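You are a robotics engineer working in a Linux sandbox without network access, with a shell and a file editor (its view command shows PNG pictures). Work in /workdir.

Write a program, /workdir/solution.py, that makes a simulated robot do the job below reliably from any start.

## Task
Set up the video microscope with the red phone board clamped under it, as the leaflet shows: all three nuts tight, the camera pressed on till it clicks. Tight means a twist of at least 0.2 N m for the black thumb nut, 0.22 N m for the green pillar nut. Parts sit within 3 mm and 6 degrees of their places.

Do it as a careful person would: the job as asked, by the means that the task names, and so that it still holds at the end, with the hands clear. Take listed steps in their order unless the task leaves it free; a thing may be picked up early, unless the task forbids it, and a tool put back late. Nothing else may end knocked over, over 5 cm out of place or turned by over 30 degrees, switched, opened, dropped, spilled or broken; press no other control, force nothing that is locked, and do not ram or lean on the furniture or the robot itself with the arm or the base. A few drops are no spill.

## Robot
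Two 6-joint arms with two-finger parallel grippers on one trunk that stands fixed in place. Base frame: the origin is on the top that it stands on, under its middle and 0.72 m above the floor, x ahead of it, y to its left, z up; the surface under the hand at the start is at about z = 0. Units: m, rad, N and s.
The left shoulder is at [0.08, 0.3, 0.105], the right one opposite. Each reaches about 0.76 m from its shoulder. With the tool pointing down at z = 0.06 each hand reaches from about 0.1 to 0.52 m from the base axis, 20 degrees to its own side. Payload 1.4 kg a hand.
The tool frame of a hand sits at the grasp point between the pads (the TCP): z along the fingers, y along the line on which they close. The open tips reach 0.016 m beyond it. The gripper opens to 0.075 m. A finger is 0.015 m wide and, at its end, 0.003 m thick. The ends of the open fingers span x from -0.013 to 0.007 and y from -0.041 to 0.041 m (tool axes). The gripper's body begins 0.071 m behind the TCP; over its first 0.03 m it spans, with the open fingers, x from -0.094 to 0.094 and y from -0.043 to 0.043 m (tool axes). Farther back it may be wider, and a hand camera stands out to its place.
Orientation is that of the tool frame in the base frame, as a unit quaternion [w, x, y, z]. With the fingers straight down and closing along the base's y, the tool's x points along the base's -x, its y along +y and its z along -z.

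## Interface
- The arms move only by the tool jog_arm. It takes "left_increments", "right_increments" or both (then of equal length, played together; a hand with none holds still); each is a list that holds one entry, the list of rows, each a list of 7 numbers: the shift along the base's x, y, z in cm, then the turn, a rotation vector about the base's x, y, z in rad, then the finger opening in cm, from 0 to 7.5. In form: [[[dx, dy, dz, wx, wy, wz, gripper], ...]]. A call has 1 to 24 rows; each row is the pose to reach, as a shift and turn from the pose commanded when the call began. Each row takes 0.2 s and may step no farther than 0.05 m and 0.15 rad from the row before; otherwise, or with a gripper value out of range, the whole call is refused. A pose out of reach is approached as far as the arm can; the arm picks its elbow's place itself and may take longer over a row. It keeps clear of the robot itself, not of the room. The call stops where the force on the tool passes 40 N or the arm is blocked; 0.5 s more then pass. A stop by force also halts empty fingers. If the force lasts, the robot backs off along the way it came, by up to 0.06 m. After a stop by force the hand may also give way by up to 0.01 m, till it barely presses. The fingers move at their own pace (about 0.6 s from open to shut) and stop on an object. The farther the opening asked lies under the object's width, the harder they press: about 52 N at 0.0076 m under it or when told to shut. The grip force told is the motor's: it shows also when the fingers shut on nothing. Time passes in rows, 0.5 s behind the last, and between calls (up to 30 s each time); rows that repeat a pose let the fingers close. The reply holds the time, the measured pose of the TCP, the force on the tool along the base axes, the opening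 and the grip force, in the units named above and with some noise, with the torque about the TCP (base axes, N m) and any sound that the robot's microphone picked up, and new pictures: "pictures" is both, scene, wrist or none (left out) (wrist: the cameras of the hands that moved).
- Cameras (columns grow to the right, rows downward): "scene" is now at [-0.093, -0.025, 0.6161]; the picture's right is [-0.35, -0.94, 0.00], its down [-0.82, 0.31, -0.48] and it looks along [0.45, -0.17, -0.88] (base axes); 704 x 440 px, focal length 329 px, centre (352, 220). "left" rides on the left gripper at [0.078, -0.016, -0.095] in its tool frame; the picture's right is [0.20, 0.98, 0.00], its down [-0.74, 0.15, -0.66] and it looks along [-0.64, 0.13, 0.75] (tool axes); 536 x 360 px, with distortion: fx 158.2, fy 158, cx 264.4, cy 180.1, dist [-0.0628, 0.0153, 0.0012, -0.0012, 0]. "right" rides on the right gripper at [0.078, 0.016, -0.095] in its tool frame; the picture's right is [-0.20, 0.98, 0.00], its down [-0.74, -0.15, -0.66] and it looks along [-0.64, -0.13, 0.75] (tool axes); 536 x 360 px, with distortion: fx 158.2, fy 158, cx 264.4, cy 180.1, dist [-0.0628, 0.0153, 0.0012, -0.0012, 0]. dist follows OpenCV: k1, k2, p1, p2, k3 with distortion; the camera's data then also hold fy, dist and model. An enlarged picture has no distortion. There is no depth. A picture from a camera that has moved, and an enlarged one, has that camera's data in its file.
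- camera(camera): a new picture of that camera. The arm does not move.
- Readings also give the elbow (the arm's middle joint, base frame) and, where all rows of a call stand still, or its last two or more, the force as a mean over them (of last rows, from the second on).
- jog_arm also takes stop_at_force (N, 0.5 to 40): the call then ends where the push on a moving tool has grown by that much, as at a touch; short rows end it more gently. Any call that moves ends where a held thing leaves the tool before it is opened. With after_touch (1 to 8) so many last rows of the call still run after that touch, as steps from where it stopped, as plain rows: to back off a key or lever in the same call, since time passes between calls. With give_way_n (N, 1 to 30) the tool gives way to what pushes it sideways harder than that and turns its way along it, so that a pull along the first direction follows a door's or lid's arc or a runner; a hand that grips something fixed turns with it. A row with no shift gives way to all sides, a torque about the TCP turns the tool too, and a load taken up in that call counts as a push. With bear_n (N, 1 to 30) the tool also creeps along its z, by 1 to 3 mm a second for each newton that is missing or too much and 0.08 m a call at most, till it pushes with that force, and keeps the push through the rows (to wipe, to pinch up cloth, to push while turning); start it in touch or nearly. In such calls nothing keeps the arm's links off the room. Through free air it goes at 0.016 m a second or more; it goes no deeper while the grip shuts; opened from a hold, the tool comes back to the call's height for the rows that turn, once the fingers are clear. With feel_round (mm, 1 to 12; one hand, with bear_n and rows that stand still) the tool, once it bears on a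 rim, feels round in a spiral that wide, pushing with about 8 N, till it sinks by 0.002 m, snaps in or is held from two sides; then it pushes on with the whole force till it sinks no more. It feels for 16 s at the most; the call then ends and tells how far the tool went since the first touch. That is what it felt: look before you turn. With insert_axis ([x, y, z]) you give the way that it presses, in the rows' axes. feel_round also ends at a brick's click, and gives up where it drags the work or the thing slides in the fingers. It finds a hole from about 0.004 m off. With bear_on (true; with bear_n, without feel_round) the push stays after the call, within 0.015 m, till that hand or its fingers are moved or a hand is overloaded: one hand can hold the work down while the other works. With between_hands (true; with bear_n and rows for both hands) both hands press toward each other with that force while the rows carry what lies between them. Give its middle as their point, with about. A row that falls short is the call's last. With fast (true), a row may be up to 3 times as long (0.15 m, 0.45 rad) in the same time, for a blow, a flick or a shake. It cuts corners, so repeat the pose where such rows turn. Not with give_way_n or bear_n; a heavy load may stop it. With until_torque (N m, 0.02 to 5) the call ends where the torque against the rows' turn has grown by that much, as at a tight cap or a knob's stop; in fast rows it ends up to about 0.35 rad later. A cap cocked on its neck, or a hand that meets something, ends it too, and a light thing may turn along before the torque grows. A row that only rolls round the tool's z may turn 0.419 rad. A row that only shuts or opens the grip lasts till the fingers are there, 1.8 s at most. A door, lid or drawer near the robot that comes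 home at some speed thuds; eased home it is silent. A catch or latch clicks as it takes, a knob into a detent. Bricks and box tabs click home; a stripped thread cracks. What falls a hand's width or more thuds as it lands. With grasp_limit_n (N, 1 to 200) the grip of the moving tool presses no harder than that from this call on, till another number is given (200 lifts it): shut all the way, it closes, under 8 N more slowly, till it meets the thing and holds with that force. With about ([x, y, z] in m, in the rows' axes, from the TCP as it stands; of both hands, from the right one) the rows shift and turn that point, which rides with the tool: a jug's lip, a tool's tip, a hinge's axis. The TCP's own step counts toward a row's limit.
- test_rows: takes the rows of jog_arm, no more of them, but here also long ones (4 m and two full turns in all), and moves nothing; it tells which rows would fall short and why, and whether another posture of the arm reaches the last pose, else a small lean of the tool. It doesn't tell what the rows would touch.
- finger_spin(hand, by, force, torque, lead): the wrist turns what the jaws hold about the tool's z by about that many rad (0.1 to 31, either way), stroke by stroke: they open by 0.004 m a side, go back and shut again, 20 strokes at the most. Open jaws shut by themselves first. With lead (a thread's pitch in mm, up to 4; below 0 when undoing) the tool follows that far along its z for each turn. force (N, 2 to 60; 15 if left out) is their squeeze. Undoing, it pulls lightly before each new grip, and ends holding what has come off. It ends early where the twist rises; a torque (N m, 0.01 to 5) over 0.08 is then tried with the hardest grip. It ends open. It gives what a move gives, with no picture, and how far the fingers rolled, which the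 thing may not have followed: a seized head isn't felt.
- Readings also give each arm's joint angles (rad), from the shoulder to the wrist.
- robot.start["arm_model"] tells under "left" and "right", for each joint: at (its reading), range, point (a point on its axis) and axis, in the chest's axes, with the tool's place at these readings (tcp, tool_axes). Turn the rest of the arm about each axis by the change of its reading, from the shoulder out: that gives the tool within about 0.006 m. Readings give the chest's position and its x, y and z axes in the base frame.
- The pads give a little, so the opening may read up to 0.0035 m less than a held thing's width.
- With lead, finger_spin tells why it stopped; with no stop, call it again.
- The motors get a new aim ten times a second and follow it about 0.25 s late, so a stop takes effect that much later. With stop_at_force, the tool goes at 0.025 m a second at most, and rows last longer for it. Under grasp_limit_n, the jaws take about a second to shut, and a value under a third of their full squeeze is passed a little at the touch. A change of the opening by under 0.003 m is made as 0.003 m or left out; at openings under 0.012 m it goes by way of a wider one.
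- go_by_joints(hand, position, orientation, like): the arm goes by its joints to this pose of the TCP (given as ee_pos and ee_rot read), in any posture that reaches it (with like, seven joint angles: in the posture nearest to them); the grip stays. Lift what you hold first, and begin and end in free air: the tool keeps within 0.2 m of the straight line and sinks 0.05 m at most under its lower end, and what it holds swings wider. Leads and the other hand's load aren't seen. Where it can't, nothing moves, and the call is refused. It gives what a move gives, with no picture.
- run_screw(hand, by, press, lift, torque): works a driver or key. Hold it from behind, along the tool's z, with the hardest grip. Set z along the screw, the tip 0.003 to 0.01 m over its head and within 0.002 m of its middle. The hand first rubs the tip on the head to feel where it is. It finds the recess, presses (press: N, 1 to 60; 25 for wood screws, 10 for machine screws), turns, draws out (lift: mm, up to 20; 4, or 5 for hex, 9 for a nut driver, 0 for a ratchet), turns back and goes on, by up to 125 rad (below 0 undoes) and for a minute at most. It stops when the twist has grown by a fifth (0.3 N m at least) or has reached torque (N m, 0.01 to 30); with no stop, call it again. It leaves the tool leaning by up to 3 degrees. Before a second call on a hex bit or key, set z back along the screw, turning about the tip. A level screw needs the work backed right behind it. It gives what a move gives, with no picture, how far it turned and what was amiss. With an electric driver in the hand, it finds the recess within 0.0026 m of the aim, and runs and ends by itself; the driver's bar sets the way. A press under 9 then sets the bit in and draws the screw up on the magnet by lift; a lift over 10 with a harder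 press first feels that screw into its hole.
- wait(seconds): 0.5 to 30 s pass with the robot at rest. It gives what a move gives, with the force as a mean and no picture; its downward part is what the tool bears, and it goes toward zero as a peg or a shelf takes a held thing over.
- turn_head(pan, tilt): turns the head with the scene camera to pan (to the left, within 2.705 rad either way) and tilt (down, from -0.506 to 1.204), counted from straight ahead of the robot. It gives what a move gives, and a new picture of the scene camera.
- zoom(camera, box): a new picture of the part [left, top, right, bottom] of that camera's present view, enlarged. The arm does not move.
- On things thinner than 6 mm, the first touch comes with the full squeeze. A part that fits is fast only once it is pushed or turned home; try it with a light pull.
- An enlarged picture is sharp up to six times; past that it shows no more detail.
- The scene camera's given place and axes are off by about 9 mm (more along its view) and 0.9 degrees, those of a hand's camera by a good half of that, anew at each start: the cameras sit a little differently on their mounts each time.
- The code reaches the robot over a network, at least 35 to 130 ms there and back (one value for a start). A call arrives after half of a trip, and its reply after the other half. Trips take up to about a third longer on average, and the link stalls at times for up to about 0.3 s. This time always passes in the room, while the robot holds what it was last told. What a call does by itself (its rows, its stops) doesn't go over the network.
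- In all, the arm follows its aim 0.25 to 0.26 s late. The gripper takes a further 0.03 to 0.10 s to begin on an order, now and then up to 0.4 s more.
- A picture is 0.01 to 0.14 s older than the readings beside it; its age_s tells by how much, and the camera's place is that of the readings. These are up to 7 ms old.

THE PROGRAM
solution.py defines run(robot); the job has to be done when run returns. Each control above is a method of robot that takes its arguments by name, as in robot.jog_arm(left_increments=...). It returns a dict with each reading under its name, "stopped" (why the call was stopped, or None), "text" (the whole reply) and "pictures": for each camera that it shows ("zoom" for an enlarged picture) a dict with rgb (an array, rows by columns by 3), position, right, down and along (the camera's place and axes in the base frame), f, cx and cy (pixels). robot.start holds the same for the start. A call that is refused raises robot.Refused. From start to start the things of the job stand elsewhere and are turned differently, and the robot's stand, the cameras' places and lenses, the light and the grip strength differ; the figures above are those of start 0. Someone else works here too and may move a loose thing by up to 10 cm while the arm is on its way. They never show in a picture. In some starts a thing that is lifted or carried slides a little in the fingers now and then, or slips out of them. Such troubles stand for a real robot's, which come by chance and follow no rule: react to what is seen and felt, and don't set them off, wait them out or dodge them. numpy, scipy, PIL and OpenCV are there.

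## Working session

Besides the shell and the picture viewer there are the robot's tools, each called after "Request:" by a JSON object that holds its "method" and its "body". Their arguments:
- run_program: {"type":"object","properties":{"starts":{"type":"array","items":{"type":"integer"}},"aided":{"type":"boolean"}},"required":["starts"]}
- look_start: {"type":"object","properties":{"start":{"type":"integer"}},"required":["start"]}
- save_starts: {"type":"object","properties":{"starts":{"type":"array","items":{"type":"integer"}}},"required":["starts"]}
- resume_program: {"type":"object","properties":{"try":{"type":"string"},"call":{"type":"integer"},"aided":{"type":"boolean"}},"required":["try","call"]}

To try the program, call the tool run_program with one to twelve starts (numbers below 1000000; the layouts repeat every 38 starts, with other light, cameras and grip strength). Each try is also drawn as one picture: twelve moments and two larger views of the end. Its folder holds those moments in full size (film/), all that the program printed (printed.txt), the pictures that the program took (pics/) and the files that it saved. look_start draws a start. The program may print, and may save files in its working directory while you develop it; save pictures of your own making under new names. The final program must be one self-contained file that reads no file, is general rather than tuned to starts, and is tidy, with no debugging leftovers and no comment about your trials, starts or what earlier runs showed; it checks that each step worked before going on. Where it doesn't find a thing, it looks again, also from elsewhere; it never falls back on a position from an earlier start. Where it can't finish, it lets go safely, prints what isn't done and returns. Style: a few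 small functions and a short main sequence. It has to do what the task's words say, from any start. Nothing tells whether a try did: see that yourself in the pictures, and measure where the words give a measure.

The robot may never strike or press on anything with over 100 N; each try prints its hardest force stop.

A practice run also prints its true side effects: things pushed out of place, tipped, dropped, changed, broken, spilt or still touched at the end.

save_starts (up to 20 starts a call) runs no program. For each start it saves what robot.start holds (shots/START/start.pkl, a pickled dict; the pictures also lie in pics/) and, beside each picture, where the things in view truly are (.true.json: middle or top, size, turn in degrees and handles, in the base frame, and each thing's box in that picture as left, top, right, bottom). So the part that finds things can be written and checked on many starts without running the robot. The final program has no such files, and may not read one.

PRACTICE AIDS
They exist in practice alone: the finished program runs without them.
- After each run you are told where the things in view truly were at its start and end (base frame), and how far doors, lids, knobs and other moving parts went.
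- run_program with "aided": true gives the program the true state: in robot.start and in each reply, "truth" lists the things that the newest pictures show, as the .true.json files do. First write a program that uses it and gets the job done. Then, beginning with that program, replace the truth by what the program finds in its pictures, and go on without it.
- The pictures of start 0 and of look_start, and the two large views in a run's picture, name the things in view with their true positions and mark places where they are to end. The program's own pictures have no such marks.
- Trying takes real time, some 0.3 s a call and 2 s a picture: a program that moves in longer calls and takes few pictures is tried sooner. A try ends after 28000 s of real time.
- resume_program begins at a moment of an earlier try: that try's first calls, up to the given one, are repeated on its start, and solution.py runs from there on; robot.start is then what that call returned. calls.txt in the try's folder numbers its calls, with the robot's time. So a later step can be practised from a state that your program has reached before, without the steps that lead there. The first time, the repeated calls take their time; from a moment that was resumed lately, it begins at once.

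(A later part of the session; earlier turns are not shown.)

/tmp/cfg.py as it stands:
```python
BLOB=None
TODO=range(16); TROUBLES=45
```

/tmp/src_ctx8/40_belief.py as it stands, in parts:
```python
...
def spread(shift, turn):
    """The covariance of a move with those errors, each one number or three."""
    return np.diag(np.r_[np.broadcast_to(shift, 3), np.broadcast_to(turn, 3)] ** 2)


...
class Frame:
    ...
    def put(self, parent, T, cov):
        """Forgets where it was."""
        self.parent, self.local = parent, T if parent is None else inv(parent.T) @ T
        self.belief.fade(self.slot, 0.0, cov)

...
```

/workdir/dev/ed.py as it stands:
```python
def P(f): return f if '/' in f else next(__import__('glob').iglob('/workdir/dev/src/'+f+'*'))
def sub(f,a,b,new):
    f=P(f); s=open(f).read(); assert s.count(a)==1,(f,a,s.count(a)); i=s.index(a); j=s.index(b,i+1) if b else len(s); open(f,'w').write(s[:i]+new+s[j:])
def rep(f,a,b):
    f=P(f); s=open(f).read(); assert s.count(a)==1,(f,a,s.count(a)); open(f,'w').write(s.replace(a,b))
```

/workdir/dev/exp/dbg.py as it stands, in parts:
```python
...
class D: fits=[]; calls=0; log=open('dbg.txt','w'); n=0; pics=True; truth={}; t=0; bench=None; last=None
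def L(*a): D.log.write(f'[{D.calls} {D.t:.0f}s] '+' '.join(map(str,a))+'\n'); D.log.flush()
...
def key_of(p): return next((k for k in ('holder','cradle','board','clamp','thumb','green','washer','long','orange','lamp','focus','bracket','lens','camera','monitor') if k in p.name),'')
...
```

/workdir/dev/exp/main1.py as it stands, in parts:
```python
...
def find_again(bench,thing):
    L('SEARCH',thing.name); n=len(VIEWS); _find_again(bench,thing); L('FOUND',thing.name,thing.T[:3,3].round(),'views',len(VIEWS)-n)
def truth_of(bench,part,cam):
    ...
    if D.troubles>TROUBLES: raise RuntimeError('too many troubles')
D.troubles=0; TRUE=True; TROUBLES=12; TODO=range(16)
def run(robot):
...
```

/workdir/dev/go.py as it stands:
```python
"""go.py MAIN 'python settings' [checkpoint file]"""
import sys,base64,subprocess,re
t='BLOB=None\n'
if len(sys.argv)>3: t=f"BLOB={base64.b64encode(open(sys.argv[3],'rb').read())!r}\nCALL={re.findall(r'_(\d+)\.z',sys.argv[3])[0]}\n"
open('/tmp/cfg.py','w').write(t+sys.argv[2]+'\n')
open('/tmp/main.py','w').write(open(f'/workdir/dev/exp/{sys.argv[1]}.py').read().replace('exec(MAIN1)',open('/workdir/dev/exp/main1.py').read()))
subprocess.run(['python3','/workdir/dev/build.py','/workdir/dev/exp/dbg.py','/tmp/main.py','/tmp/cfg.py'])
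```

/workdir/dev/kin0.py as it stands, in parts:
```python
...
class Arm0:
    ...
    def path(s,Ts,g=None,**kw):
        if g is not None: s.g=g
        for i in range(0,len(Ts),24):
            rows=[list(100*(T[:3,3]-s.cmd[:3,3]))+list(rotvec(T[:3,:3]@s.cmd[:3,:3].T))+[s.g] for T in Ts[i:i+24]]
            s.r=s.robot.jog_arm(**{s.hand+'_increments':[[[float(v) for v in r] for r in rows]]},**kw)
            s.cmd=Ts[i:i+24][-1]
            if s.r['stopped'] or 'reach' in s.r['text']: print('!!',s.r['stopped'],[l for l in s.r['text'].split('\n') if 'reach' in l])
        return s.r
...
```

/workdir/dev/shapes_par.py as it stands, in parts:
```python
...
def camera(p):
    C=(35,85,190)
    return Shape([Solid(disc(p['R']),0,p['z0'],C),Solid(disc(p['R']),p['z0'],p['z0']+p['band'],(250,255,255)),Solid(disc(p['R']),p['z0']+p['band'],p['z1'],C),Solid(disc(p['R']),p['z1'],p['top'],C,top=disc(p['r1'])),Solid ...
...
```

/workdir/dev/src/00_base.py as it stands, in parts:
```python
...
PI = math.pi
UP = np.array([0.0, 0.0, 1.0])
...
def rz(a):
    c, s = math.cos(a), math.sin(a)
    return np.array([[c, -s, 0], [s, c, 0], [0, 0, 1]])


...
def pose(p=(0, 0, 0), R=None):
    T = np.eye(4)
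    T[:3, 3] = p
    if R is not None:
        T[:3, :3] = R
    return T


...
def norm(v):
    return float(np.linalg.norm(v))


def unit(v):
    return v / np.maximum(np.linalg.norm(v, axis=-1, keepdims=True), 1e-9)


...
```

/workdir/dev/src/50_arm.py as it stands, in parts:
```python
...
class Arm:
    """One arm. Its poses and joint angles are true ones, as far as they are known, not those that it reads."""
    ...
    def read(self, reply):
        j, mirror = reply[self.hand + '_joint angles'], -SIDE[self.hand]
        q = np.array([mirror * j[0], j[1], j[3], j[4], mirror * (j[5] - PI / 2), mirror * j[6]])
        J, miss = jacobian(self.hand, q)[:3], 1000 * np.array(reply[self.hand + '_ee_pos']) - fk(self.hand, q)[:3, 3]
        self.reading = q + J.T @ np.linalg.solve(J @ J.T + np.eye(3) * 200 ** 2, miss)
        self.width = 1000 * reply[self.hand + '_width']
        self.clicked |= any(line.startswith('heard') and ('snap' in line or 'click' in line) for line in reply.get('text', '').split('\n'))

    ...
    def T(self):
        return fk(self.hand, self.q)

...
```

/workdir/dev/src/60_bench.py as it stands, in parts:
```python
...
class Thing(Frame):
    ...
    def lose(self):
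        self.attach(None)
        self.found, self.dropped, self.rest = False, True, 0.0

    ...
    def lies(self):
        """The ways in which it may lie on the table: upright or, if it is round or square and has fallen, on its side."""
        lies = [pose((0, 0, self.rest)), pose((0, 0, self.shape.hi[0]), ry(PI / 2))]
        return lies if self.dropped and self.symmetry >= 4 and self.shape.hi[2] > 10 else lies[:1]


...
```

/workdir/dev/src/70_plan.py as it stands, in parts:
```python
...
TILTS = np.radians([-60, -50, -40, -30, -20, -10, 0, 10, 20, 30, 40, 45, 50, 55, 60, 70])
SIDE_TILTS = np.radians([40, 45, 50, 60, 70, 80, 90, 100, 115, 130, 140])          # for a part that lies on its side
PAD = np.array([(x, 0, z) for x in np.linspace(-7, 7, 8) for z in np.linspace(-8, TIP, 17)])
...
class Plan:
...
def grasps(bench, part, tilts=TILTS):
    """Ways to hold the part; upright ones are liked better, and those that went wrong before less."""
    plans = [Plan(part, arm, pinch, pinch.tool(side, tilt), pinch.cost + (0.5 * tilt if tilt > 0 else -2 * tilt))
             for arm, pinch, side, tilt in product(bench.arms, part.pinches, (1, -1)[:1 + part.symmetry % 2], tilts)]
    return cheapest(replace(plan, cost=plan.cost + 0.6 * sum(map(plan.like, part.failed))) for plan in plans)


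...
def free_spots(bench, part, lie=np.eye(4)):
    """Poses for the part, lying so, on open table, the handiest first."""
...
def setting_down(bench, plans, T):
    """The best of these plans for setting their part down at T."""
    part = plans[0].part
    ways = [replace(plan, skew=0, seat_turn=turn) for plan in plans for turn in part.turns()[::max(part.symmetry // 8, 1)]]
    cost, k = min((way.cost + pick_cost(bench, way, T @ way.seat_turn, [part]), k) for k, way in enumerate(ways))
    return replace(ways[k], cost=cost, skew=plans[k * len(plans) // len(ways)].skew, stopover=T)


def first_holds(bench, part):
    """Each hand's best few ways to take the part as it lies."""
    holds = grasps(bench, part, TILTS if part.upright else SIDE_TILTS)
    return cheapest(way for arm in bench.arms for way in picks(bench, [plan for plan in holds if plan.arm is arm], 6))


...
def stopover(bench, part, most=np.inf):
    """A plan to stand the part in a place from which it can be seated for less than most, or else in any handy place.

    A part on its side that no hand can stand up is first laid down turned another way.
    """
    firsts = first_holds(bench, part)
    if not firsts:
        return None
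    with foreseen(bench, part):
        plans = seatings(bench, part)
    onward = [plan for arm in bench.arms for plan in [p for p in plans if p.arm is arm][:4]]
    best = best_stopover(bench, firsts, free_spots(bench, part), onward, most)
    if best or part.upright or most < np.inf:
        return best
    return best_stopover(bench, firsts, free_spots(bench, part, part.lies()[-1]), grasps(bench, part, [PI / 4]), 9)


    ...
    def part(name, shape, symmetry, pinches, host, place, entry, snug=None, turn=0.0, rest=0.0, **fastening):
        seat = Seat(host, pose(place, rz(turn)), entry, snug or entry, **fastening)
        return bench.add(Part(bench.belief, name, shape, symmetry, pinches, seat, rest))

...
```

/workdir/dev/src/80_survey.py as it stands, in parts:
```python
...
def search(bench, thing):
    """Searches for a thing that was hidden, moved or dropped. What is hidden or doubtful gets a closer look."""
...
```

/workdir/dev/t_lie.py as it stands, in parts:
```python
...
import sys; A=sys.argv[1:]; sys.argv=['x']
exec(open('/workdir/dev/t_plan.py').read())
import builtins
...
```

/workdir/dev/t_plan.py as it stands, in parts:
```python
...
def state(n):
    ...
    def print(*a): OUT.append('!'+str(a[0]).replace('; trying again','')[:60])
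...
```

```bash
cd /workdir; cat > /tmp/t.py <<'EOF'
import sys; sys.argv=['x']
exec(open('/workdir/dev/t_plan.py').read())
for n,k,xy,a in ((9,8,(558,-2),1),(5,4,(331,-189),67),(15,8,(433,269),-14)):
    b,parts=state(n); p=parts[k]
    for q in parts[:k]: q.put(q.seat.host,q.seat.T,spread(.3,.003)); q.seated=q.found=True
    p.lose(); p.put(None,pose((*xy,0),rz(math.radians(a)))@p.lies()[-1],spread(.3,.003)); p.found=True
    f=first_holds(b,p); print([(x.arm.hand[0],round(math.degrees(math.atan2(-x.grasp[2,0],-x.grasp[2,2]))),x.skew,round(x.cost,1)) for x in f])
    sp=free_spots(b,p,p.lies()[-1]); on=grasps(b,p,[PI/4]); print(len(sp))
    print([(round(setting_down(b,on,T).cost,1),round(setting_down(b,f,T).cost,1)) for T in sp[:40]])
EOF
python3 /tmp/t.py | sed 's/np.float64//g'
```

```text
[('l', 140, 0, (1.4)), ('l', 130, 0, (1.4))]
192
[(inf, (inf)), (inf, (1.5)), (inf, (1.6)), (inf, (1.6)), (inf, (inf)), (inf, (inf)), (inf, (inf)), (inf, (inf)), (inf, (1.6)), (inf, (1.4)), (inf, (inf)), (inf, (1.5)), (inf, (1.5)), (inf, (inf)), (inf, (inf)), (inf, (inf)), (inf, (inf)), (inf, (inf)), (inf, (1.5)), (inf, (inf)), (inf, (inf)), (inf, (inf)), (inf, (1.6)), (inf, (1.6)), (inf, (inf)), (inf, (inf)), (inf, (inf)), (inf, (inf)), (inf, (1.6)), (inf, (1.5)), (inf, (inf)), (inf, (inf)), (inf, (inf)), (inf, (1.4)), (inf, (1.4)), (inf, (inf)), (inf, (1.6)), (inf, (inf)), (inf, (inf)), (inf, (inf))]
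[('r', 90, 0, (0.8)), ('r', 100, 0, (0.9)), ('r', 80, 0, (1.1)), ('r', 115, 0.25, (3.3)), ('r', 130, 0.45, (4.6))]
192
[(inf, (0.9)), (inf, (0.8)), (inf, (0.8)), (inf, (0.8)), (inf, (0.9)), (inf, (0.9)), (inf, (0.9)), (inf, (inf)), (inf, (inf)), (inf, (inf)), (inf, (1.4)), (inf, (0.9)), (inf, (0.9)), (inf, (0.8)), (inf, (0.8)), (inf, (0.8)), (inf, (0.9)), (inf, (0.9)), (inf, (0.9)), (inf, (inf)), (inf, (inf)), (inf, (inf)), (inf, (2.1)), (inf, (0.9)), (inf, (1.8)), (inf, (1.2)), (inf, (1.2)), (inf, (1.2)), (inf, (1.2)), (inf, (1.6)), (inf, (1.2)), (inf, (inf)), (inf, (inf)), (inf, (inf)), (inf, (1.9)), (inf, (1.7)), (inf, (0.9)), (inf, (0.9)), (inf, (0.8)), (inf, (0.8))]
[('l', 90, 0, (0.8)), ('l', 100, 0, (0.9)), ('l', 115, 0, (1.1)), ('l', 130, 0, (1.2)), ('l', 140, 0, (1.3))]
192
[(inf, (1.3)), (inf, (1.2)), (inf, (1.3)), (inf, (inf)), (inf, (inf)), (inf, (inf)), (inf, (inf)), (inf, (1.0)), (inf, (0.9)), (inf, (0.8)), (inf, (0.8)), (inf, (1.0)), (inf, (1.2)), (inf, (0.9)), (inf, (0.9)), (inf, (inf)), (inf, (inf)), (inf, (inf)), (inf, (inf)), (inf, (1.0)), (inf, (1.0)), (inf, (0.8)), (inf, (0.8)), (inf, (0.8)), (inf, (0.8)), (inf, (1.2)), (inf, (0.9)), (inf, (0.9)), (inf, (0.9)), (inf, (inf)), (inf, (inf)), (inf, (0.9)), (inf, (0.9)), (inf, (0.8)), (inf, (inf)), (inf, (0.8)), (inf, (0.8)), (inf, (0.9)), (inf, (inf)), (inf, (0.9))]
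```

```bash
cd /workdir; python3 - <<'EOF'
exec(open('/workdir/dev/ed.py').read())
rep('70','grasps(bench, part, [PI / 4]), 9)','grasps(bench, part, SIDE_TILTS[1:3]), 9)')
rep('70','[40, 45, 50, 60, 70, 80, 90, 100, 115, 130, 140]','[40, 45, 55, 50, 60, 70, 80, 90, 100, 115, 130, 140]')
rep('70','[40, 45, 55, 50, 60,','[40, 45, 50, 55, 60,')
rep('70','SIDE_TILTS[1:3]','SIDE_TILTS[1:4:2]')
EOF
export OMP_NUM_THREADS=1; (timeout 570 python3 dev/t_lie.py 3 24 4 8 12 14 > /tmp/l1.txt 2>&1 &  timeout 570 python3 dev/t_lie.py 4 24 6 13 13 > /tmp/l2.txt 2>&1; wait); cat /tmp/l1.txt /tmp/l2.txt | grep -E '!|VIA.*VIA|t90|Error'; wc -l /tmp/l?.txt
```

```text
12 [204. 376.] -174 9s oran l0t90k-14 c2.4 VIA, oran l0t55
19 [471.  89.] 177 14s !!no hand can take the blue camera as it lies near [(48, 'stand'), (56, 'lamp')] clutter 48 picks 0 alone 1 stand [277. 114.]
1 [ 497. -238.] -163 6s oran r0t90 VIA, oran r0t-40 c2.6
1 [ 384. -771.] -22 16s came r0t50 VIA, came l0t50 VIA, came r0t40
10 [ 396. -130.] -15 6s !!no hand can take the green nut as it lies near [(12, 'stand'), (31, 'long')] clutter 152 picks 0 alone 1 stand [276. -85.]
14 [422. -16.] -59 47s thum r0t90 VIA, thum l0t50
11 [441. -95.] 121 23s !!no hand can take the zoom lens as it lies near [(3, 'stand'), (30, 'long')] clutter 64 picks 0 alone 1 stand [276.  16.]
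10 [ 195. -242.] 175 15s !!no hand can take the zoom lens as it lies near [(50, 'stand'), (70, 'clamp')] clutter 81 picks 0 alone 0 stand [276. -85.]
5 [ 240. -433.] -27 12s lens r0t90 VIA, lens l0t55
19 [406.  85.] -95 16s !!no hand can take the long spacer as it lies near [(4, 'stand'), (9, 'camera')] clutter 75 picks 0 alone 1 stand [277. 114.]
  24 /tmp/l1.txt
  24 /tmp/l2.txt
  48 total
```

```bash
cd /workdir; python3 - <<'EOF'
exec(open('/workdir/dev/ed.py').read())
rep('/workdir/dev/exp/main1.py','D.troubles=0; TRUE=True;','''DROP=[]; _send=Arm.send
def send(s,path,**k):
    p=s.held
    if p and key_of(p) in DROP and sys._getframe(1).f_code.co_name=='swing':
        DROP.remove(key_of(p)); n=min(int(np.random.default_rng().uniform(3,16)),len(path))
        _send(s,path[:n]); L('TROUBLE forced drop',p.T[:3,3].round()); s.opening=s.width+7; _send(s,[path[n-1]]*2); s.opening=0; return _send(s,[path[n-1]]*5)
    return _send(s,path,**k)
Arm.send=send
_attend=attend
def attend(bench,plan):
    _attend(bench,plan); w=plan.arm.other.camera.T[:3,3]-plan.part.seat.T[:3,3]-UP*plan.part.seat.entry; L('attend',f'{norm(w):.0f} mm {math.degrees(math.asin(unit(w)[2])):.0f} deg')
D.troubles=0; TRUE=True;''')
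rep('/workdir/dev/exp/main1.py',"L('FOUND',thing.name,thing.T[:3,3].round(),'views'","L('FOUND',thing.name,thing.T[:3,3].round(),f'up {thing.T[2,2]:.2f}','views'")
EOF
python3 dev/go.py main1 "TODO=range(16); TROUBLES=25; DROP=['lens']"
```

```text
2437 lines
```

Request:
{"method": "run_program", "body": {"starts": [0,1,5,7,8,9,10,15], "aided": true}}

```text
start 0: the program ran to its end; ended at 2244 s after 1184 calls; force stops 0; side effects: none; picture: runs/041_start0/film.png
truly, at the start (base frame, m): teal board cradle middle [0.459, -0.101, 0.004], turned -153.0 degrees; red phone board middle [0.354, 0.078, 0.01], turned -87.0 degrees; gold board clamp middle [0.449, 0.059, 0.004], turned -140.0 degrees; gold board clamp middle [0.407, 0.166, 0.004], turned -5.0 degrees; long black spacer middle [0.272, 0.127, 0.028], turned 99.0 degrees; short orange spacer middle [0.06, 0.132, 0.01], turned -96.0 degrees; white ring lamp middle [0.134, -0.095, 0.011], turned 176.0 degrees; grey focus arm middle [0.205, -0.234, 0.02], turned -90.0 degrees; black zoom lens middle [0.475, -0.346, 0.043], turned -148.0 degrees; black monitor bracket middle [0.207, -0.359, 0.012], turned -4.0 degrees; thick silver washer middle [0.421, -0.223, 0.003], turned 121.0 degrees; small white monitor middle [0.532, 0.14, 0.043], turned -81.0 degrees; black thumb nut middle [0.202, 0.078, 0.008], turned -40.0 degrees; black thumb nut middle [0.11, 0.125, 0.008], turned 57.0 degrees; blue microscope camera middle [0.35, -0.321, 0.02], turned -67.0 degrees; red thumb nut middle [0.39, 0.345, 0.008], turned -90.0 degrees
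truly, at the end (base frame, m): teal board cradle middle [0.277, -0.085, 0.02], turned -90.0 degrees; red phone board middle [0.277, -0.085, 0.023], turned -90.0 degrees; gold board clamp middle [0.278, -0.02, 0.026], turned 91.0 degrees; gold board clamp middle [0.277, -0.15, 0.026], turned -90.0 degrees; long black spacer middle [0.36, -0.085, 0.043], turned 90.0 degrees; short orange spacer middle [0.36, -0.085, 0.103], turned 90.0 degrees; white ring lamp middle [0.312, -0.085, 0.082], turned -90.0 degrees; grey focus arm middle [0.313, -0.084, 0.132], turned -91.0 degrees; black zoom lens middle [0.277, -0.084, 0.137], turned 150.0 degrees; black monitor bracket middle [0.359, -0.149, 0.164], turned -91.0 degrees; thick silver washer middle [0.36, -0.085, 0.179], turned 119.0 degrees; small white monitor middle [0.359, -0.169, 0.196], turned -91.0 degrees; black thumb nut middle [0.277, -0.151, 0.038], turned -22.0 degrees; black thumb nut middle [0.277, -0.019, 0.038], turned 93.0 degrees; blue microscope camera middle [0.277, -0.084, 0.19], turned -25.0 degrees; green pillar nut middle [0.36, -0.085, 0.189], turned 172.0 degrees

start 1: the program ran to its end; ended at 1456 s after 739 calls; force stops 0; side effects: none; picture: runs/041_start1/film.png
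truly, at the start (base frame, m): teal board cradle middle [0.452, -0.403, 0.004], turned -176.0 degrees; red phone board middle [0.318, -0.167, 0.01], turned -110.0 degrees; gold board clamp middle [0.126, -0.103, 0.004], turned 113.0 degrees; gold board clamp middle [0.334, -0.021, 0.004], turned -34.0 degrees; long black spacer middle [0.657, -0.174, 0.028], turned 71.0 degrees; short orange spacer middle [0.52, -0.244, 0.01], turned 152.0 degrees; white ring lamp middle [0.395, -0.536, 0.011], turned -88.0 degrees; grey focus arm middle [0.292, -0.636, 0.02], turned -89.0 degrees; black zoom lens middle [0.246, -0.71, 0.043], turned 54.0 degrees; black monitor bracket middle [0.128, -0.461, 0.012], turned 78.0 degrees; thick silver washer middle [0.323, -0.757, 0.003], turned 152.0 degrees; small white monitor middle [0.421, -0.178, 0.043], turned -92.0 degrees; black thumb nut middle [0.102, -0.186, 0.008], turned 118.0 degrees; black thumb nut middle [0.231, -0.18, 0.008], turned -85.0 degrees; blue microscope camera middle [0.404, -0.762, 0.02], turned -95.0 degrees; green pillar nut middle [0.408, -0.641, 0.008], turned 118.0 degrees
truly, at the end (base frame, m): teal board cradle middle [0.277, -0.385, 0.02], turned 90.0 degrees; red phone board middle [0.282, -0.384, 0.024], turned -88.0 degrees; gold board clamp middle [0.277, -0.32, 0.027], turned 86.0 degrees; gold board clamp middle [0.277, -0.45, 0.027], turned -90.0 degrees; long black spacer middle [0.657, -0.174, 0.028], turned 71.0 degrees; short orange spacer middle [0.52, -0.244, 0.01], turned 152.0 degrees; white ring lamp middle [0.395, -0.536, 0.011], turned -88.0 degrees; grey focus arm middle [0.292, -0.634, 0.02], turned -87.0 degrees; black zoom lens middle [0.319, -0.732, 0.022], turned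 91.0 degrees; black monitor bracket middle [0.128, -0.461, 0.012], turned 78.0 degrees; small white monitor middle [0.421, -0.178, 0.043], turned -92.0 degrees; black thumb nut middle [0.102, -0.186, 0.008], turned 118.0 degrees; black thumb nut middle [0.317, -0.308, 0.024], turned -81.0 degrees; blue microscope camera middle [0.404, -0.762, 0.02], turned -95.0 degrees; green pillar nut middle [0.408, -0.641, 0.008], turned 118.0 degrees; microscope base middle [0.302, -0.385, 0.099], turned -90.0 degrees
n.py", line 1823, in find_again
    raise Hopeless(f'the {thing.name} is not to be found')
<run_path>.Hopeless: the left thumb nut is not to be found

start 5: the program ran to its end; ended at 482 s after 305 calls; force stops 0; side effects: none; picture: runs/041_start5/film.png
truly, at the start (base frame, m): teal board cradle middle [0.151, 0.079, 0.004], turned -55.0 degrees; red phone board middle [0.293, 0.02, 0.01], turned -102.0 degrees; gold board clamp middle [0.339, 0.182, 0.004], turned 18.0 degrees; gold board clamp middle [0.268, 0.16, 0.004], turned 65.0 degrees; long black spacer middle [0.364, -0.037, 0.028], turned -120.0 degrees; short orange spacer middle [-0.014, -0.19, 0.01], turned -55.0 degrees; white ring lamp middle [0.284, -0.355, 0.011], turned -93.0 degrees; grey focus arm middle [0.107, -0.444, 0.02], turned -66.0 degrees; black zoom lens middle [0.239, -0.494, 0.043], turned -62.0 degrees; black monitor bracket middle [0.046, -0.559, 0.012], turned -177.0 degrees; thick silver washer middle [0.386, -0.229, 0.003], turned -61.0 degrees; small white monitor middle [0.419, 0.057, 0.043], turned -51.0 degrees; black thumb nut middle [0.351, -0.174, 0.008], turned -51.0 degrees; black thumb nut middle [0.003, -0.078, 0.008], turned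 157.0 degrees; blue microscope camera middle [0.394, -0.47, 0.02], turned -133.0 degrees; green pillar nut middle [0.28, -0.607, 0.008], turned 27.0 degrees
truly, at the end (base frame, m): teal board cradle middle [0.177, -0.185, 0.02], turned -90.0 degrees; red phone board middle [0.178, -0.184, 0.023], turned -90.0 degrees; gold board clamp middle [0.339, 0.182, 0.004], turned 18.0 degrees; gold board clamp middle [0.268, 0.16, 0.004], turned 65.0 degrees; long black spacer middle [0.364, -0.037, 0.028], turned -120.0 degrees; short orange spacer middle [-0.014, -0.19, 0.01], turned -55.0 degrees; white ring lamp middle [0.284, -0.355, 0.011], turned -93.0 degrees; grey focus arm middle [0.107, -0.444, 0.02], turned -66.0 degrees; black zoom lens middle [0.239, -0.494, 0.043], turned -62.0 degrees; black monitor bracket middle [0.046, -0.559, 0.012], turned -177.0 degrees; thick silver washer middle [0.386, -0.229, 0.003], turned -61.0 degrees; small white monitor middle [0.419, 0.057, 0.043], turned -51.0 degrees; black thumb nut middle [0.351, -0.174, 0.008], turned -51.0 degrees; black thumb nut middle [0.003, -0.078, 0.008], turned 157.0 degrees; microscope base middle [0.202, -0.185, 0.099], turned -90.0 degrees; phone board rest middle [0.293, 0.02, 0.004], turned -102.0 degrees
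TROUBLES: raise RuntimeError('too many troubles')
                            ^^^^^^^^^^^^^^^^^^^^^^^^^^^^^^^^^^^^^^^
RuntimeError: too many troubles

start 7: the program ran to its end; ended at 8411 s after 3276 calls; force stops 0; side effects: none; picture: runs/041_start7/film.png
truly, at the start (base frame, m): teal board cradle middle [0.125, -0.123, 0.004], turned 74.0 degrees; red phone board middle [0.356, 0.034, 0.01], turned -75.0 degrees; gold board clamp middle [0.129, -0.021, 0.004], turned -63.0 degrees; gold board clamp middle [0.199, -0.027, 0.004], turned -6.0 degrees; long black spacer middle [0.447, 0.023, 0.028], turned -26.0 degrees; short orange spacer middle [0.227, 0.035, 0.01], turned 128.0 degrees; white ring lamp middle [0.466, -0.226, 0.011], turned -13.0 degrees; grey focus arm middle [0.324, -0.348, 0.02], turned -69.0 degrees; black zoom lens middle [0.46, -0.394, 0.043], turned 160.0 degrees; black monitor bracket middle [0.171, -0.45, 0.012], turned -17.0 degrees; thick silver washer middle [0.162, -0.28, 0.003], turned -14.0 degrees; small white monitor middle [0.598, -0.114, 0.043], turned -68.0 degrees; black thumb nut middle [0.501, -0.09, 0.008], turned 45.0 degrees; black thumb nut middle [0.384, 0.19, 0.008], turned -174.0 degrees; blue microscope camera middle [0.472, -0.496, 0.02], turned 159.0 degrees; green pillar nut middle [0.262, -0.552, 0.008], turned -15.0 degrees
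truly, at the end (base frame, m): teal board cradle middle [0.284, -0.189, 0.02], turned 87.0 degrees; red phone board middle [0.284, -0.189, 0.023], turned -93.0 degrees; gold board clamp middle [0.287, -0.124, 0.026], turned 87.0 degrees; gold board clamp middle [0.28, -0.255, 0.026], turned -93.0 degrees; long black spacer middle [0.367, -0.194, 0.044], turned 87.0 degrees; short orange spacer middle [0.367, -0.194, 0.103], turned 87.0 degrees; white ring lamp middle [0.318, -0.192, 0.081], turned -93.0 degrees; grey focus arm middle [0.32, -0.191, 0.132], turned -93.0 degrees; black zoom lens middle [0.283, -0.189, 0.137], turned 104.0 degrees; black monitor bracket middle [0.363, -0.258, 0.163], turned -93.0 degrees; thick silver washer middle [0.367, -0.195, 0.18], turned 81.0 degrees; small white monitor middle [0.268, 0.015, 0.039], turned -89.0 degrees; black thumb nut middle [0.288, -0.123, 0.038], turned 7.0 degrees; black thumb nut middle [0.28, -0.255, 0.038], turned 104.0 degrees; blue microscope camera middle [0.282, -0.189, 0.19], turned -154.0 degrees; green pillar nut middle [0.707, 0.078, 0.016], turned -138.0 degrees

start 8: the program ran to its end; ended at 2523 s after 1356 calls; force stops 0; side effects: none; picture: runs/041_start8/film.png
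truly, at the start (base frame, m): teal board cradle middle [0.435, -0.022, 0.004], turned 82.0 degrees; red phone board middle [0.343, 0.107, 0.01], turned -93.0 degrees; gold board clamp middle [0.611, 0.158, 0.004], turned 170.0 degrees; gold board clamp middle [0.208, 0.109, 0.004], turned -48.0 degrees; long black spacer middle [0.41, 0.082, 0.028], turned 127.0 degrees; short orange spacer middle [0.492, -0.187, 0.01], turned -159.0 degrees; white ring lamp middle [0.363, -0.239, 0.011], turned -87.0 degrees; grey focus arm middle [0.285, -0.318, 0.02], turned -87.0 degrees; black zoom lens middle [0.526, -0.073, 0.043], turned 147.0 degrees; black monitor bracket middle [0.327, -0.43, 0.012], turned -169.0 degrees; thick silver washer middle [0.603, 0.092, 0.003], turned 43.0 degrees; small white monitor middle [0.534, 0.098, 0.043], turned -95.0 degrees; black thumb nut middle [0.14, 0.152, 0.008], turned 176.0 degrees; black thumb nut middle [0.384, 0.23, 0.008], turned 109.0 degrees; blue microscope camera middle [0.412, -0.347, 0.02], turned -76.0 degrees; green pillar nut middle [0.423, -0.146, 0.008], turned 108.0 degrees
truly, at the end (base frame, m): teal board cradle middle [0.278, -0.086, 0.02], turned 90.0 degrees; red phone board middle [0.278, -0.086, 0.023], turned -90.0 degrees; gold board clamp middle [0.277, -0.151, 0.026], turned -89.0 degrees; gold board clamp middle [0.277, -0.019, 0.026], turned 91.0 degrees; white ring lamp middle [0.312, -0.086, 0.082], turned -89.0 degrees; grey focus arm middle [0.313, -0.086, 0.132], turned -89.0 degrees; black zoom lens middle [0.277, -0.087, 0.137], turned 156.0 degrees; black monitor bracket middle [0.361, -0.149, 0.164], turned -89.0 degrees; thick silver washer middle [0.361, -0.086, 0.179], turned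 -23.0 degrees; small white monitor middle [0.361, -0.169, 0.196], turned -89.0 degrees; black thumb nut middle [0.277, -0.019, 0.038], turned -84.0 degrees; black thumb nut middle [0.277, -0.151, 0.038], turned 83.0 degrees; blue microscope camera middle [0.277, -0.087, 0.19], turned -18.0 degrees; green pillar nut middle [0.36, -0.085, 0.189], turned -15.0 degrees

start 9: the program ran to its end; ended at 1968 s after 1039 calls; force stops 0; side effects: none; picture: runs/041_start9/film.png
truly, at the start (base frame, m): teal board cradle middle [0.468, -0.009, 0.004], turned -37.0 degrees; red phone board middle [0.306, 0.141, 0.01], turned -61.0 degrees; gold board clamp middle [0.332, 0.272, 0.004], turned 118.0 degrees; gold board clamp middle [0.21, 0.062, 0.004], turned 48.0 degrees; long black spacer middle [0.066, 0.164, 0.028], turned 148.0 degrees; short orange spacer middle [0.587, 0.029, 0.01], turned 42.0 degrees; white ring lamp middle [0.461, -0.217, 0.011], turned -3.0 degrees; grey focus arm middle [0.263, -0.315, 0.02], turned -82.0 degrees; black zoom lens middle [0.359, -0.405, 0.043], turned 23.0 degrees; black monitor bracket middle [0.237, -0.502, 0.012], turned -89.0 degrees; thick silver washer middle [0.365, -0.251, 0.003], turned 118.0 degrees; small white monitor middle [0.53, 0.12, 0.043], turned -61.0 degrees; black thumb nut middle [0.421, 0.107, 0.008], turned 2.0 degrees; black thumb nut middle [0.052, 0.103, 0.008], turned -128.0 degrees; blue microscope camera middle [0.413, -0.491, 0.02], turned 25.0 degrees; green pillar nut middle [0.184, -0.231, 0.008], turned -100.0 degrees
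truly, at the end (base frame, m): teal board cradle middle [0.278, -0.085, 0.02], turned -90.0 degrees; red phone board middle [0.278, -0.085, 0.023], turned -90.0 degrees; gold board clamp middle [0.278, -0.15, 0.026], turned -89.0 degrees; gold board clamp middle [0.277, -0.019, 0.026], turned 90.0 degrees; long black spacer middle [0.361, -0.084, 0.043], turned 90.0 degrees; short orange spacer middle [0.361, -0.085, 0.103], turned 91.0 degrees; white ring lamp middle [0.312, -0.085, 0.082], turned -89.0 degrees; grey focus arm middle [0.314, -0.085, 0.132], turned -90.0 degrees; black zoom lens middle [0.278, -0.086, 0.137], turned 90.0 degrees; black monitor bracket middle [0.361, -0.148, 0.164], turned -90.0 degrees; thick silver washer middle [0.361, -0.084, 0.179], turned 156.0 degrees; small white monitor middle [0.361, -0.169, 0.196], turned -90.0 degrees; black thumb nut middle [0.278, -0.151, 0.038], turned 49.0 degrees; black thumb nut middle [0.278, -0.019, 0.038], turned -128.0 degrees; blue microscope camera middle [0.278, -0.086, 0.19], turned 100.0 degrees; green pillar nut middle [0.361, -0.084, 0.189], turned -160.0 degrees

start 10: the program ran to its end; ended at 2533 s after 1357 calls; force stops 0; side effects: none; picture: runs/041_start10/film.png
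truly, at the start (base frame, m): teal board cradle middle [0.124, -0.083, 0.004], turned -55.0 degrees; red phone board middle [0.301, 0.088, 0.01], turned -110.0 degrees; gold board clamp middle [0.31, 0.25, 0.004], turned 97.0 degrees; gold board clamp middle [0.525, 0.274, 0.004], turned -93.0 degrees; long black spacer middle [0.374, 0.258, 0.028], turned 119.0 degrees; short orange spacer middle [0.438, 0.059, 0.01], turned 114.0 degrees; white ring lamp middle [0.389, -0.423, 0.011], turned -170.0 degrees; grey focus arm middle [0.243, -0.358, 0.02], turned 8.0 degrees; black zoom lens middle [0.223, -0.247, 0.043], turned 47.0 degrees; black monitor bracket middle [0.222, -0.5, 0.012], turned 6.0 degrees; thick silver washer middle [0.434, -0.066, 0.003], turned -150.0 degrees; small white monitor middle [0.564, 0.08, 0.043], turned -102.0 degrees; black thumb nut middle [0.391, 0.164, 0.008], turned -117.0 degrees; black thumb nut middle [0.066, 0.108, 0.008], turned 4.0 degrees; blue microscope camera middle [0.601, -0.025, 0.02], turned 167.0 degrees; green pillar nut middle [0.429, -0.13, 0.008], turned -37.0 degrees
truly, at the end (base frame, m): teal board cradle middle [0.277, -0.085, 0.02], turned -90.0 degrees; red phone board middle [0.277, -0.086, 0.023], turned -90.0 degrees; gold board clamp middle [0.278, -0.019, 0.026], turned 90.0 degrees; gold board clamp middle [0.278, -0.151, 0.026], turned -94.0 degrees; long black spacer middle [0.36, -0.085, 0.044], turned 90.0 degrees; short orange spacer middle [0.36, -0.085, 0.103], turned 90.0 degrees; white ring lamp middle [0.312, -0.085, 0.081], turned -90.0 degrees; grey focus arm middle [0.313, -0.085, 0.132], turned -90.0 degrees; black zoom lens middle [0.277, -0.084, 0.137], turned 129.0 degrees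; black monitor bracket middle [0.36, -0.149, 0.163], turned -90.0 degrees; thick silver washer middle [0.491, 0.149, 0.015], turned 55.0 degrees; small white monitor middle [0.196, 0.001, 0.016], turned -90.0 degrees; black thumb nut middle [0.328, -0.16, 0.024], turned -5.0 degrees; black thumb nut middle [0.277, -0.019, 0.038], turned 80.0 degrees; blue microscope camera middle [0.276, -0.084, 0.19], turned 174.0 degrees; green pillar nut middle [0.328, -0.066, 0.024], turned 73.0 degrees

start 15: the program ran to its end; ended at 1707 s after 886 calls; force stops 0; side effects: none; picture: runs/041_start15/film.png
truly, at the start (base frame, m): teal board cradle middle [0.246, 0.273, 0.004], turned -91.0 degrees; red phone board middle [0.335, 0.206, 0.01], turned -82.0 degrees; gold board clamp middle [0.589, 0.228, 0.004], turned -178.0 degrees; gold board clamp middle [0.122, 0.035, 0.004], turned -8.0 degrees; long black spacer middle [0.543, 0.129, 0.028], turned -33.0 degrees; short orange spacer middle [0.541, 0.36, 0.01], turned 8.0 degrees; white ring lamp middle [0.193, -0.384, 0.011], turned -54.0 degrees; grey focus arm middle [0.35, -0.2, 0.02], turned -124.0 degrees; black zoom lens middle [0.467, -0.018, 0.043], turned -127.0 degrees; black monitor bracket middle [0.341, -0.352, 0.012], turned 97.0 degrees; thick silver washer middle [0.182, -0.121, 0.003], turned -19.0 degrees; small white monitor middle [0.45, 0.139, 0.043], turned -93.0 degrees; black thumb nut middle [0.506, 0.19, 0.008], turned 174.0 degrees; black thumb nut middle [0.402, 0.215, 0.008], turned 114.0 degrees; blue microscope camera middle [0.488, -0.128, 0.02], turned 156.0 degrees; green pillar nut middle [0.069, -0.141, 0.008], turned -19.0 degrees
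truly, at the end (base frame, m): teal board cradle middle [0.26, -0.001, 0.02], turned -78.0 degrees; red phone board middle [0.26, -0.001, 0.023], turned -78.0 degrees; gold board clamp middle [0.246, 0.063, 0.026], turned 104.0 degrees; gold board clamp middle [0.274, -0.065, 0.026], turned -78.0 degrees; long black spacer middle [0.695, 0.066, 0.028], turned -10.0 degrees; white ring lamp middle [0.193, -0.384, 0.011], turned -54.0 degrees; grey focus arm middle [0.35, -0.2, 0.02], turned -124.0 degrees; black zoom lens middle [0.467, -0.018, 0.043], turned -127.0 degrees; black monitor bracket middle [0.341, -0.352, 0.012], turned 97.0 degrees; thick silver washer middle [0.182, -0.121, 0.003], turned -19.0 degrees; small white monitor middle [0.452, 0.131, 0.043], turned -107.0 degrees; black thumb nut middle [0.245, 0.063, 0.038], turned -128.0 degrees; black thumb nut middle [0.203, 0.043, 0.028], turned -154.0 degrees; blue microscope camera middle [0.488, -0.128, 0.02], turned 156.0 degrees; green pillar nut middle [0.069, -0.141, 0.008], turned -19.0 degrees; monitor rest middle [0.453, 0.135, 0.009], turned -107.0 degrees
TROUBLES: raise RuntimeError('too many troubles')
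                            ^^^^^^^^^^^^^^^^^^^^^^^^^^^^^^^^^^^^^^^
RuntimeError: too many troubles
```

```bash
cd /workdir; python3 dev/sum.py 41 0 1 5 8 9 | cut -c1-900
```

```text
041_start0 MISSING ['monitor bracket'] STAND [276. -88.] 0  |cradl r0t20 
  board@94 l0t10 BAD (0.7 -2.0 1.1) TRUE [21. 26.] tamp BAD (0.7 -1.8 0.9) TRUE [21. 26.] BAD (0.3 -2.0 1.1) TRUE [21. 26.] !175 the red phone board does not sit right in [deliver] BAD (0.2 -2.0 1.2) TRUE [21. 26.]  |board r0t10  |clamp l0t20  |clamp l0t20 
  thumb@298 r0t0 ok (1.4 0.2 -1.0) 
  thumb@390 r0t30 BAD (0.8 -0.7 -2.5) TRUE [30. 45.] !478 the right thumb nut does not sit right in [deliver] BAD (0.6 -0.6 -2.2) TRUE [30. 45.]  |thumb l0t30 
  long@506 r0t60d24 rock fell58 moved:long ok (1.4 -1.2 0.2) 
  lamp@565 l1t40 rock ok 
  orang@622 r0t45d12 fell13 ok 
  focus@674 r0t20 moved:orang ok SEARCH monitor bracket FOUND monitor bracket [ 141. -357.    0.] up 1.00 views 4 
  brack@747 r1t-20 ok (0.5 0.6 1.4) 
  washe@792 r0t-20 rock !835 the washer does not go down in [deliver, slide] 
  washe@848 l0t40 ok (-0.3 0.5 1.4) 
  green@889 r0t40 moved:washe ok 
  lens@982 r0t45 !996 forced drop [ 443. -301.  209.] heard997:thud !998 the zoom lens slipped out of the fingers in [deliver, carry, travel, swing, swing, send, send] SEARCH zoom lens FOUND zoom lens [ 464. -301.   22.] up -0.00 views 2 
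  lens@1006 r0t50 STOP  |lens l0t55  |camer r0t20 
  monit@1119 l4t55 far#702l(20.1 -15.0 9.2 ) !1125 the monitor is not where it was in [fetch] 
  monit@1125 l0t60 !1133 the fingers did not shut on the monitor in [fetch, take_hold] 
  monit@1134 l1t55 !1136 the monitor is not where it was in [fetch] SEARCH monitor FOUND monitor [533. 138.   4.] up 1.00 views 2 
  monit@1144 l1t70 moved:monit ok DONE cpu 315 09:20:26 2244s
041_start1 MISSING ['zoom lens'] STAND [ 277. -382.] 0 
  cradl@56 r0t20s14 STOP  |cradl r0t0 
  board@111 r0t0 BAD (4.0 0.1 0.2) TRUE [21. 27.] tamp BAD (4.7 1.0 1.3) TRUE [21. 27.] far#128l(4.8 1.1 1.4 ) BAD (4.8 0.9 1.3) TRUE [21. 27.] !196 the red phone board does not sit right in [deliver] far#132l(4.9 0.9 1.2 ) far#136l(4.8 0.9 1.2 ) BAD (4.8 0.8 1.2) TRUE [21. 27.] !202 no hand can take the red phone board as it lies SKIP red phone board  |clamp r0t10  |clamp r0t0 
  thumb@283 r0t0 !333 the left thumb nut slipped out of the fingers in [deliver, screw_down, send, send, send] BAD taps4 (0.0 0.0 0.0) SEARCH left thumb nut moved:lens moved:thumb !482 the left thumb nut is not to be found SKIP left thumb nut SEARCH left thumb nut !609 the left thumb nut is not to be found SKIP right thumb nut SEARCH left thumb nut !739 the left thumb nut is not to be found FAILED <run_path>.Hopeless: the left thumb nut is not to be found
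041_start5 MISSING ['focus arm', 'monitor bracket'] STAND [ 181. -173.] 2 
  cradl@55 r0t0 far#45s(2.6 7.0 0.3 ) !76 a pose was out of reach in [deliver, carry, settle, settle, glide, send, send] 
  cradl@88 r0t20 far#61s(1.9 4.4 -1.0 ) BAD (1.0 3.1 1.2) TRUE [16. 27.] tamp BAD (0.3 3.1 2.4) TRUE [16. 27.] BAD (0.7 2.9 1.5) TRUE [16. 27.] !165 the teal cradle does not sit right in [deliver] BAD (0.7 2.8 1.5) TRUE [16. 27.] 
  cradl@171 l0t20 !179 a pose was out of reach in [fetch, settle, settle, glide, send, send] BAD (1.1 2.7 0.5) TRUE [16. 27.]  |cradl r0t-20 
  board@221 r0t0 !261 The right arm was held up: a pose was out of reach in [swing, swing, send, send] !265 the right arm does not get through in [deliver, check, check, vantages, park, swing] !274 the right arm does not get through in [recover, check, check, vantages, park, swing] !283 the right arm does not get through in [recover, check, check, vantages, park, swing] ok 
  clamp@287 l0t0 !289 The right arm was held up: a pose was out of reach in [swing, swing, send, send] !293 the right arm does not get through in [fetch, travel, park, swing] 
  clamp@293 r0t20 !295 The left arm was held up: a pose was out of reach in [swing, swing, send, send] !299 the left arm does not get through in [fetch, travel, park, swing] 
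  clamp@299 l0t20 !301 The right arm was held up: a pose was out of reach in [swing, swing, send, send] FAILED RuntimeError: too many troubles
041_start8 MISSING ['right gold clamp', 'washer'] STAND [277. -80.] 1  |cradl r0t10 
  board@92 l0t20 BAD (0.0 -0.3 1.2) TRUE [21. 25.] tamp ok 
  clamp@149 r0t0 rock ok SEARCH right gold clamp FOUND right gold clamp [607. 167.  -0.] up 1.00 views 7 
  clamp@230 l0t30 STOP 
  clamp@251 r0t0 rock ok (-0.5 0.2 1.7) 
  thumb@295 r0t0 ok (1.5 0.2 -0.3) 
  thumb@384 l0t20 ok taps3 
  long@485 l0t60d24 rock fell23 moved:long BAD (-2.5 0.6 2.8) TRUE [16. 71.] !550 the long spacer does not sit right in [deliver] BAD (-1.9 0.6 2.0) TRUE [16. 71.] 
  long@555 r0t-40d24 rock fell21 ok (1.3 -0.7 -0.4) 
  lamp@620 r0t30d48 moved:green fell49 moved:lamp ok 
  orang@663 r0t45d12 rock fell12 moved:orang ok 
  focus@711 r0t40 ok (1.3 -0.3 0.1) SEARCH washer moved:MOVED moved:thumb FOUND washer [600. 104.  -0.] up 1.00 views 8  |brack r0t30 
  washe@847 l0t30 STOP !852 the washer is not where it was in [fetch] SEARCH washer FOUND washer [604. 102.  -0.] up 1.00 views 11 
  washe@910 l0t30 STOP !915 the washer is not where it was in [fetch] SEARCH washer FOUND washer [603.  99.  -0.] up 1.00 views 5 
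  washe@949 l0t30 STOP !953 the washer is not where it was in [fetch] SEARCH washer FOUND washer [598. 104.  -0.] up 1.00 views 5 
  monit@987 l3t40 STOP 
  washe@1010 l0t45 !1017 the washer is not where it was in [fetch] SEARCH washer FOUND washer [599. 103.  -0.] up 1.00 views 1 
  washe@1020 l0t45 !1024 the washer is not where it was in [fetch] SEARCH washer FOUND washer [598. 102.  -0.] up 1.00 views 1 
  washe@1027 l0t45 far#492s(-1.8 -2.6 -2.3 ) ok 
  green@1066 r0t0 STOP !1071 the green nut is not where it was in [fetch] SEARCH green nut FOUND green nut [ 455. -197.    0.] up 1.00 views 1  |green r0t30 
  lens@1183 r0t45 !1197 forced drop [543. -65.  25.] !1199 the zoom lens slipped out of the fingers in [deliver, carry, travel, swing, swing, send, send] SEARCH zoom lens FOUND zoom lens [542. -71.   0.] up 1.00 views 1  |lens l0t45  |camer r0t20 
  monit@1293 l4t55 moved:monit far#650l(20.0 -44.3 29.9 ) !1300 the monitor is not where it was in [fetch] 
  monit@1300 l1t60 far#651l(-21.0 14.3 -25.8 ) !1302 the monitor is not where it was in [fetch] 
  monit@1302 l0t60 
  monit@1304 l4t55 
  monit@1308 r4t40 !1312 there is no clear way for the arm in [fetch, travel, swing, find] 
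  monit@1312 l1t60 rock far#686r(2.8 -1.0 -3.4 ) far#688s(-3.6 -0.3 2.6 ) ok DONE cpu 407 09:24:15 2523s
041_start9 STAND [281. -82.] 0 
  cradl@54 l0t20 heard69:thud !70 the teal cradle slipped out of the fingers in [deliver, carry, travel, swing, swing, send, send] SEARCH teal cradle FOUND teal cradle [430. -25.   9.] up 0.99 views 1  |cradl l0t20  |board l0t10 
  clamp@147 r0t0 ok taps2  |clamp l1t-10 
  thumb@234 r0t0 moved:thumb !241 the left thumb nut is not where it was in [fetch] SEARCH left thumb nut FOUND left thumb nut [131.  84.   0.] up 1.00 views 1 
  thumb@244 r0t30 ok (0.7 -0.1 -2.2) 
  thumb@328 r0t30 far#250s(-4.9 5.6 0.8 ) far#263l(12.6 -9.8 -6.8 ) far#268s(-8.4 7.9 3.8 ) ok (0.6 -1.0 -1.9) 
  long@413 l0t-20s14 STOP 
  long@435 r0t60d24 rock fell26 moved:long ok 
  lamp@495 r0t30d48 !507 the ring lamp slipped out of the fingers in [deliver, lift, lift, line, send, send] SEARCH ring lamp FOUND ring lamp [ 467. -164.   -0.] up 1.00 views 2 
  lamp@516 r3t30 !527 the ring lamp slipped out of the fingers in [deliver, lift, lift, line, send, send] SEARCH ring lamp FOUND ring lamp [ 463. -164.   -0.] up 1.00 views 1 
  lamp@531 r3t45 moved:lamp ok 
  orang@580 r0t50s26 STOP !592 the fingers did not shut on the orange spacer in [fetch, take_hold] 
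  orang@592 r0t50s26 STOP moved:orang !596 the orange spacer is not where it was in [fetch] SEARCH orange spacer FOUND orange spacer [536. -56.  -0.] up 1.00 views 2 
  orang@605 l0t45d12 fell13 ok 
  focus@653 r0t30 ok (1.4 -0.3 0.8) 
  brack@696 r0t-20 ok (2.0 -0.2 -0.0)  |washe r0t50  |green l0t50 
  lens@868 r0t45 !882 forced drop [ 363. -387.  141.] heard883:thud !884 the zoom lens slipped out of the fingers in [deliver, carry, travel, swing, swing, send, send] SEARCH zoom lens FOUND zoom lens [ 363. -387.   -0.] up 1.00 views 2  |lens r0t20 
  camer@931 r0t20 far#558r(-3.1 2.0 -22.0 ) ok 
  monit@984 l4t55 far#596l(4.3 15.9 4.9 ) !989 the monitor is not where it was in [fetch] 
  monit@989 l1t60 SEARCH monitor FOUND monitor [532. 123.   4.] up 1.00 views 2 
  monit@999 l0t60 ok DONE cpu 303 09:14:57 1968s
```

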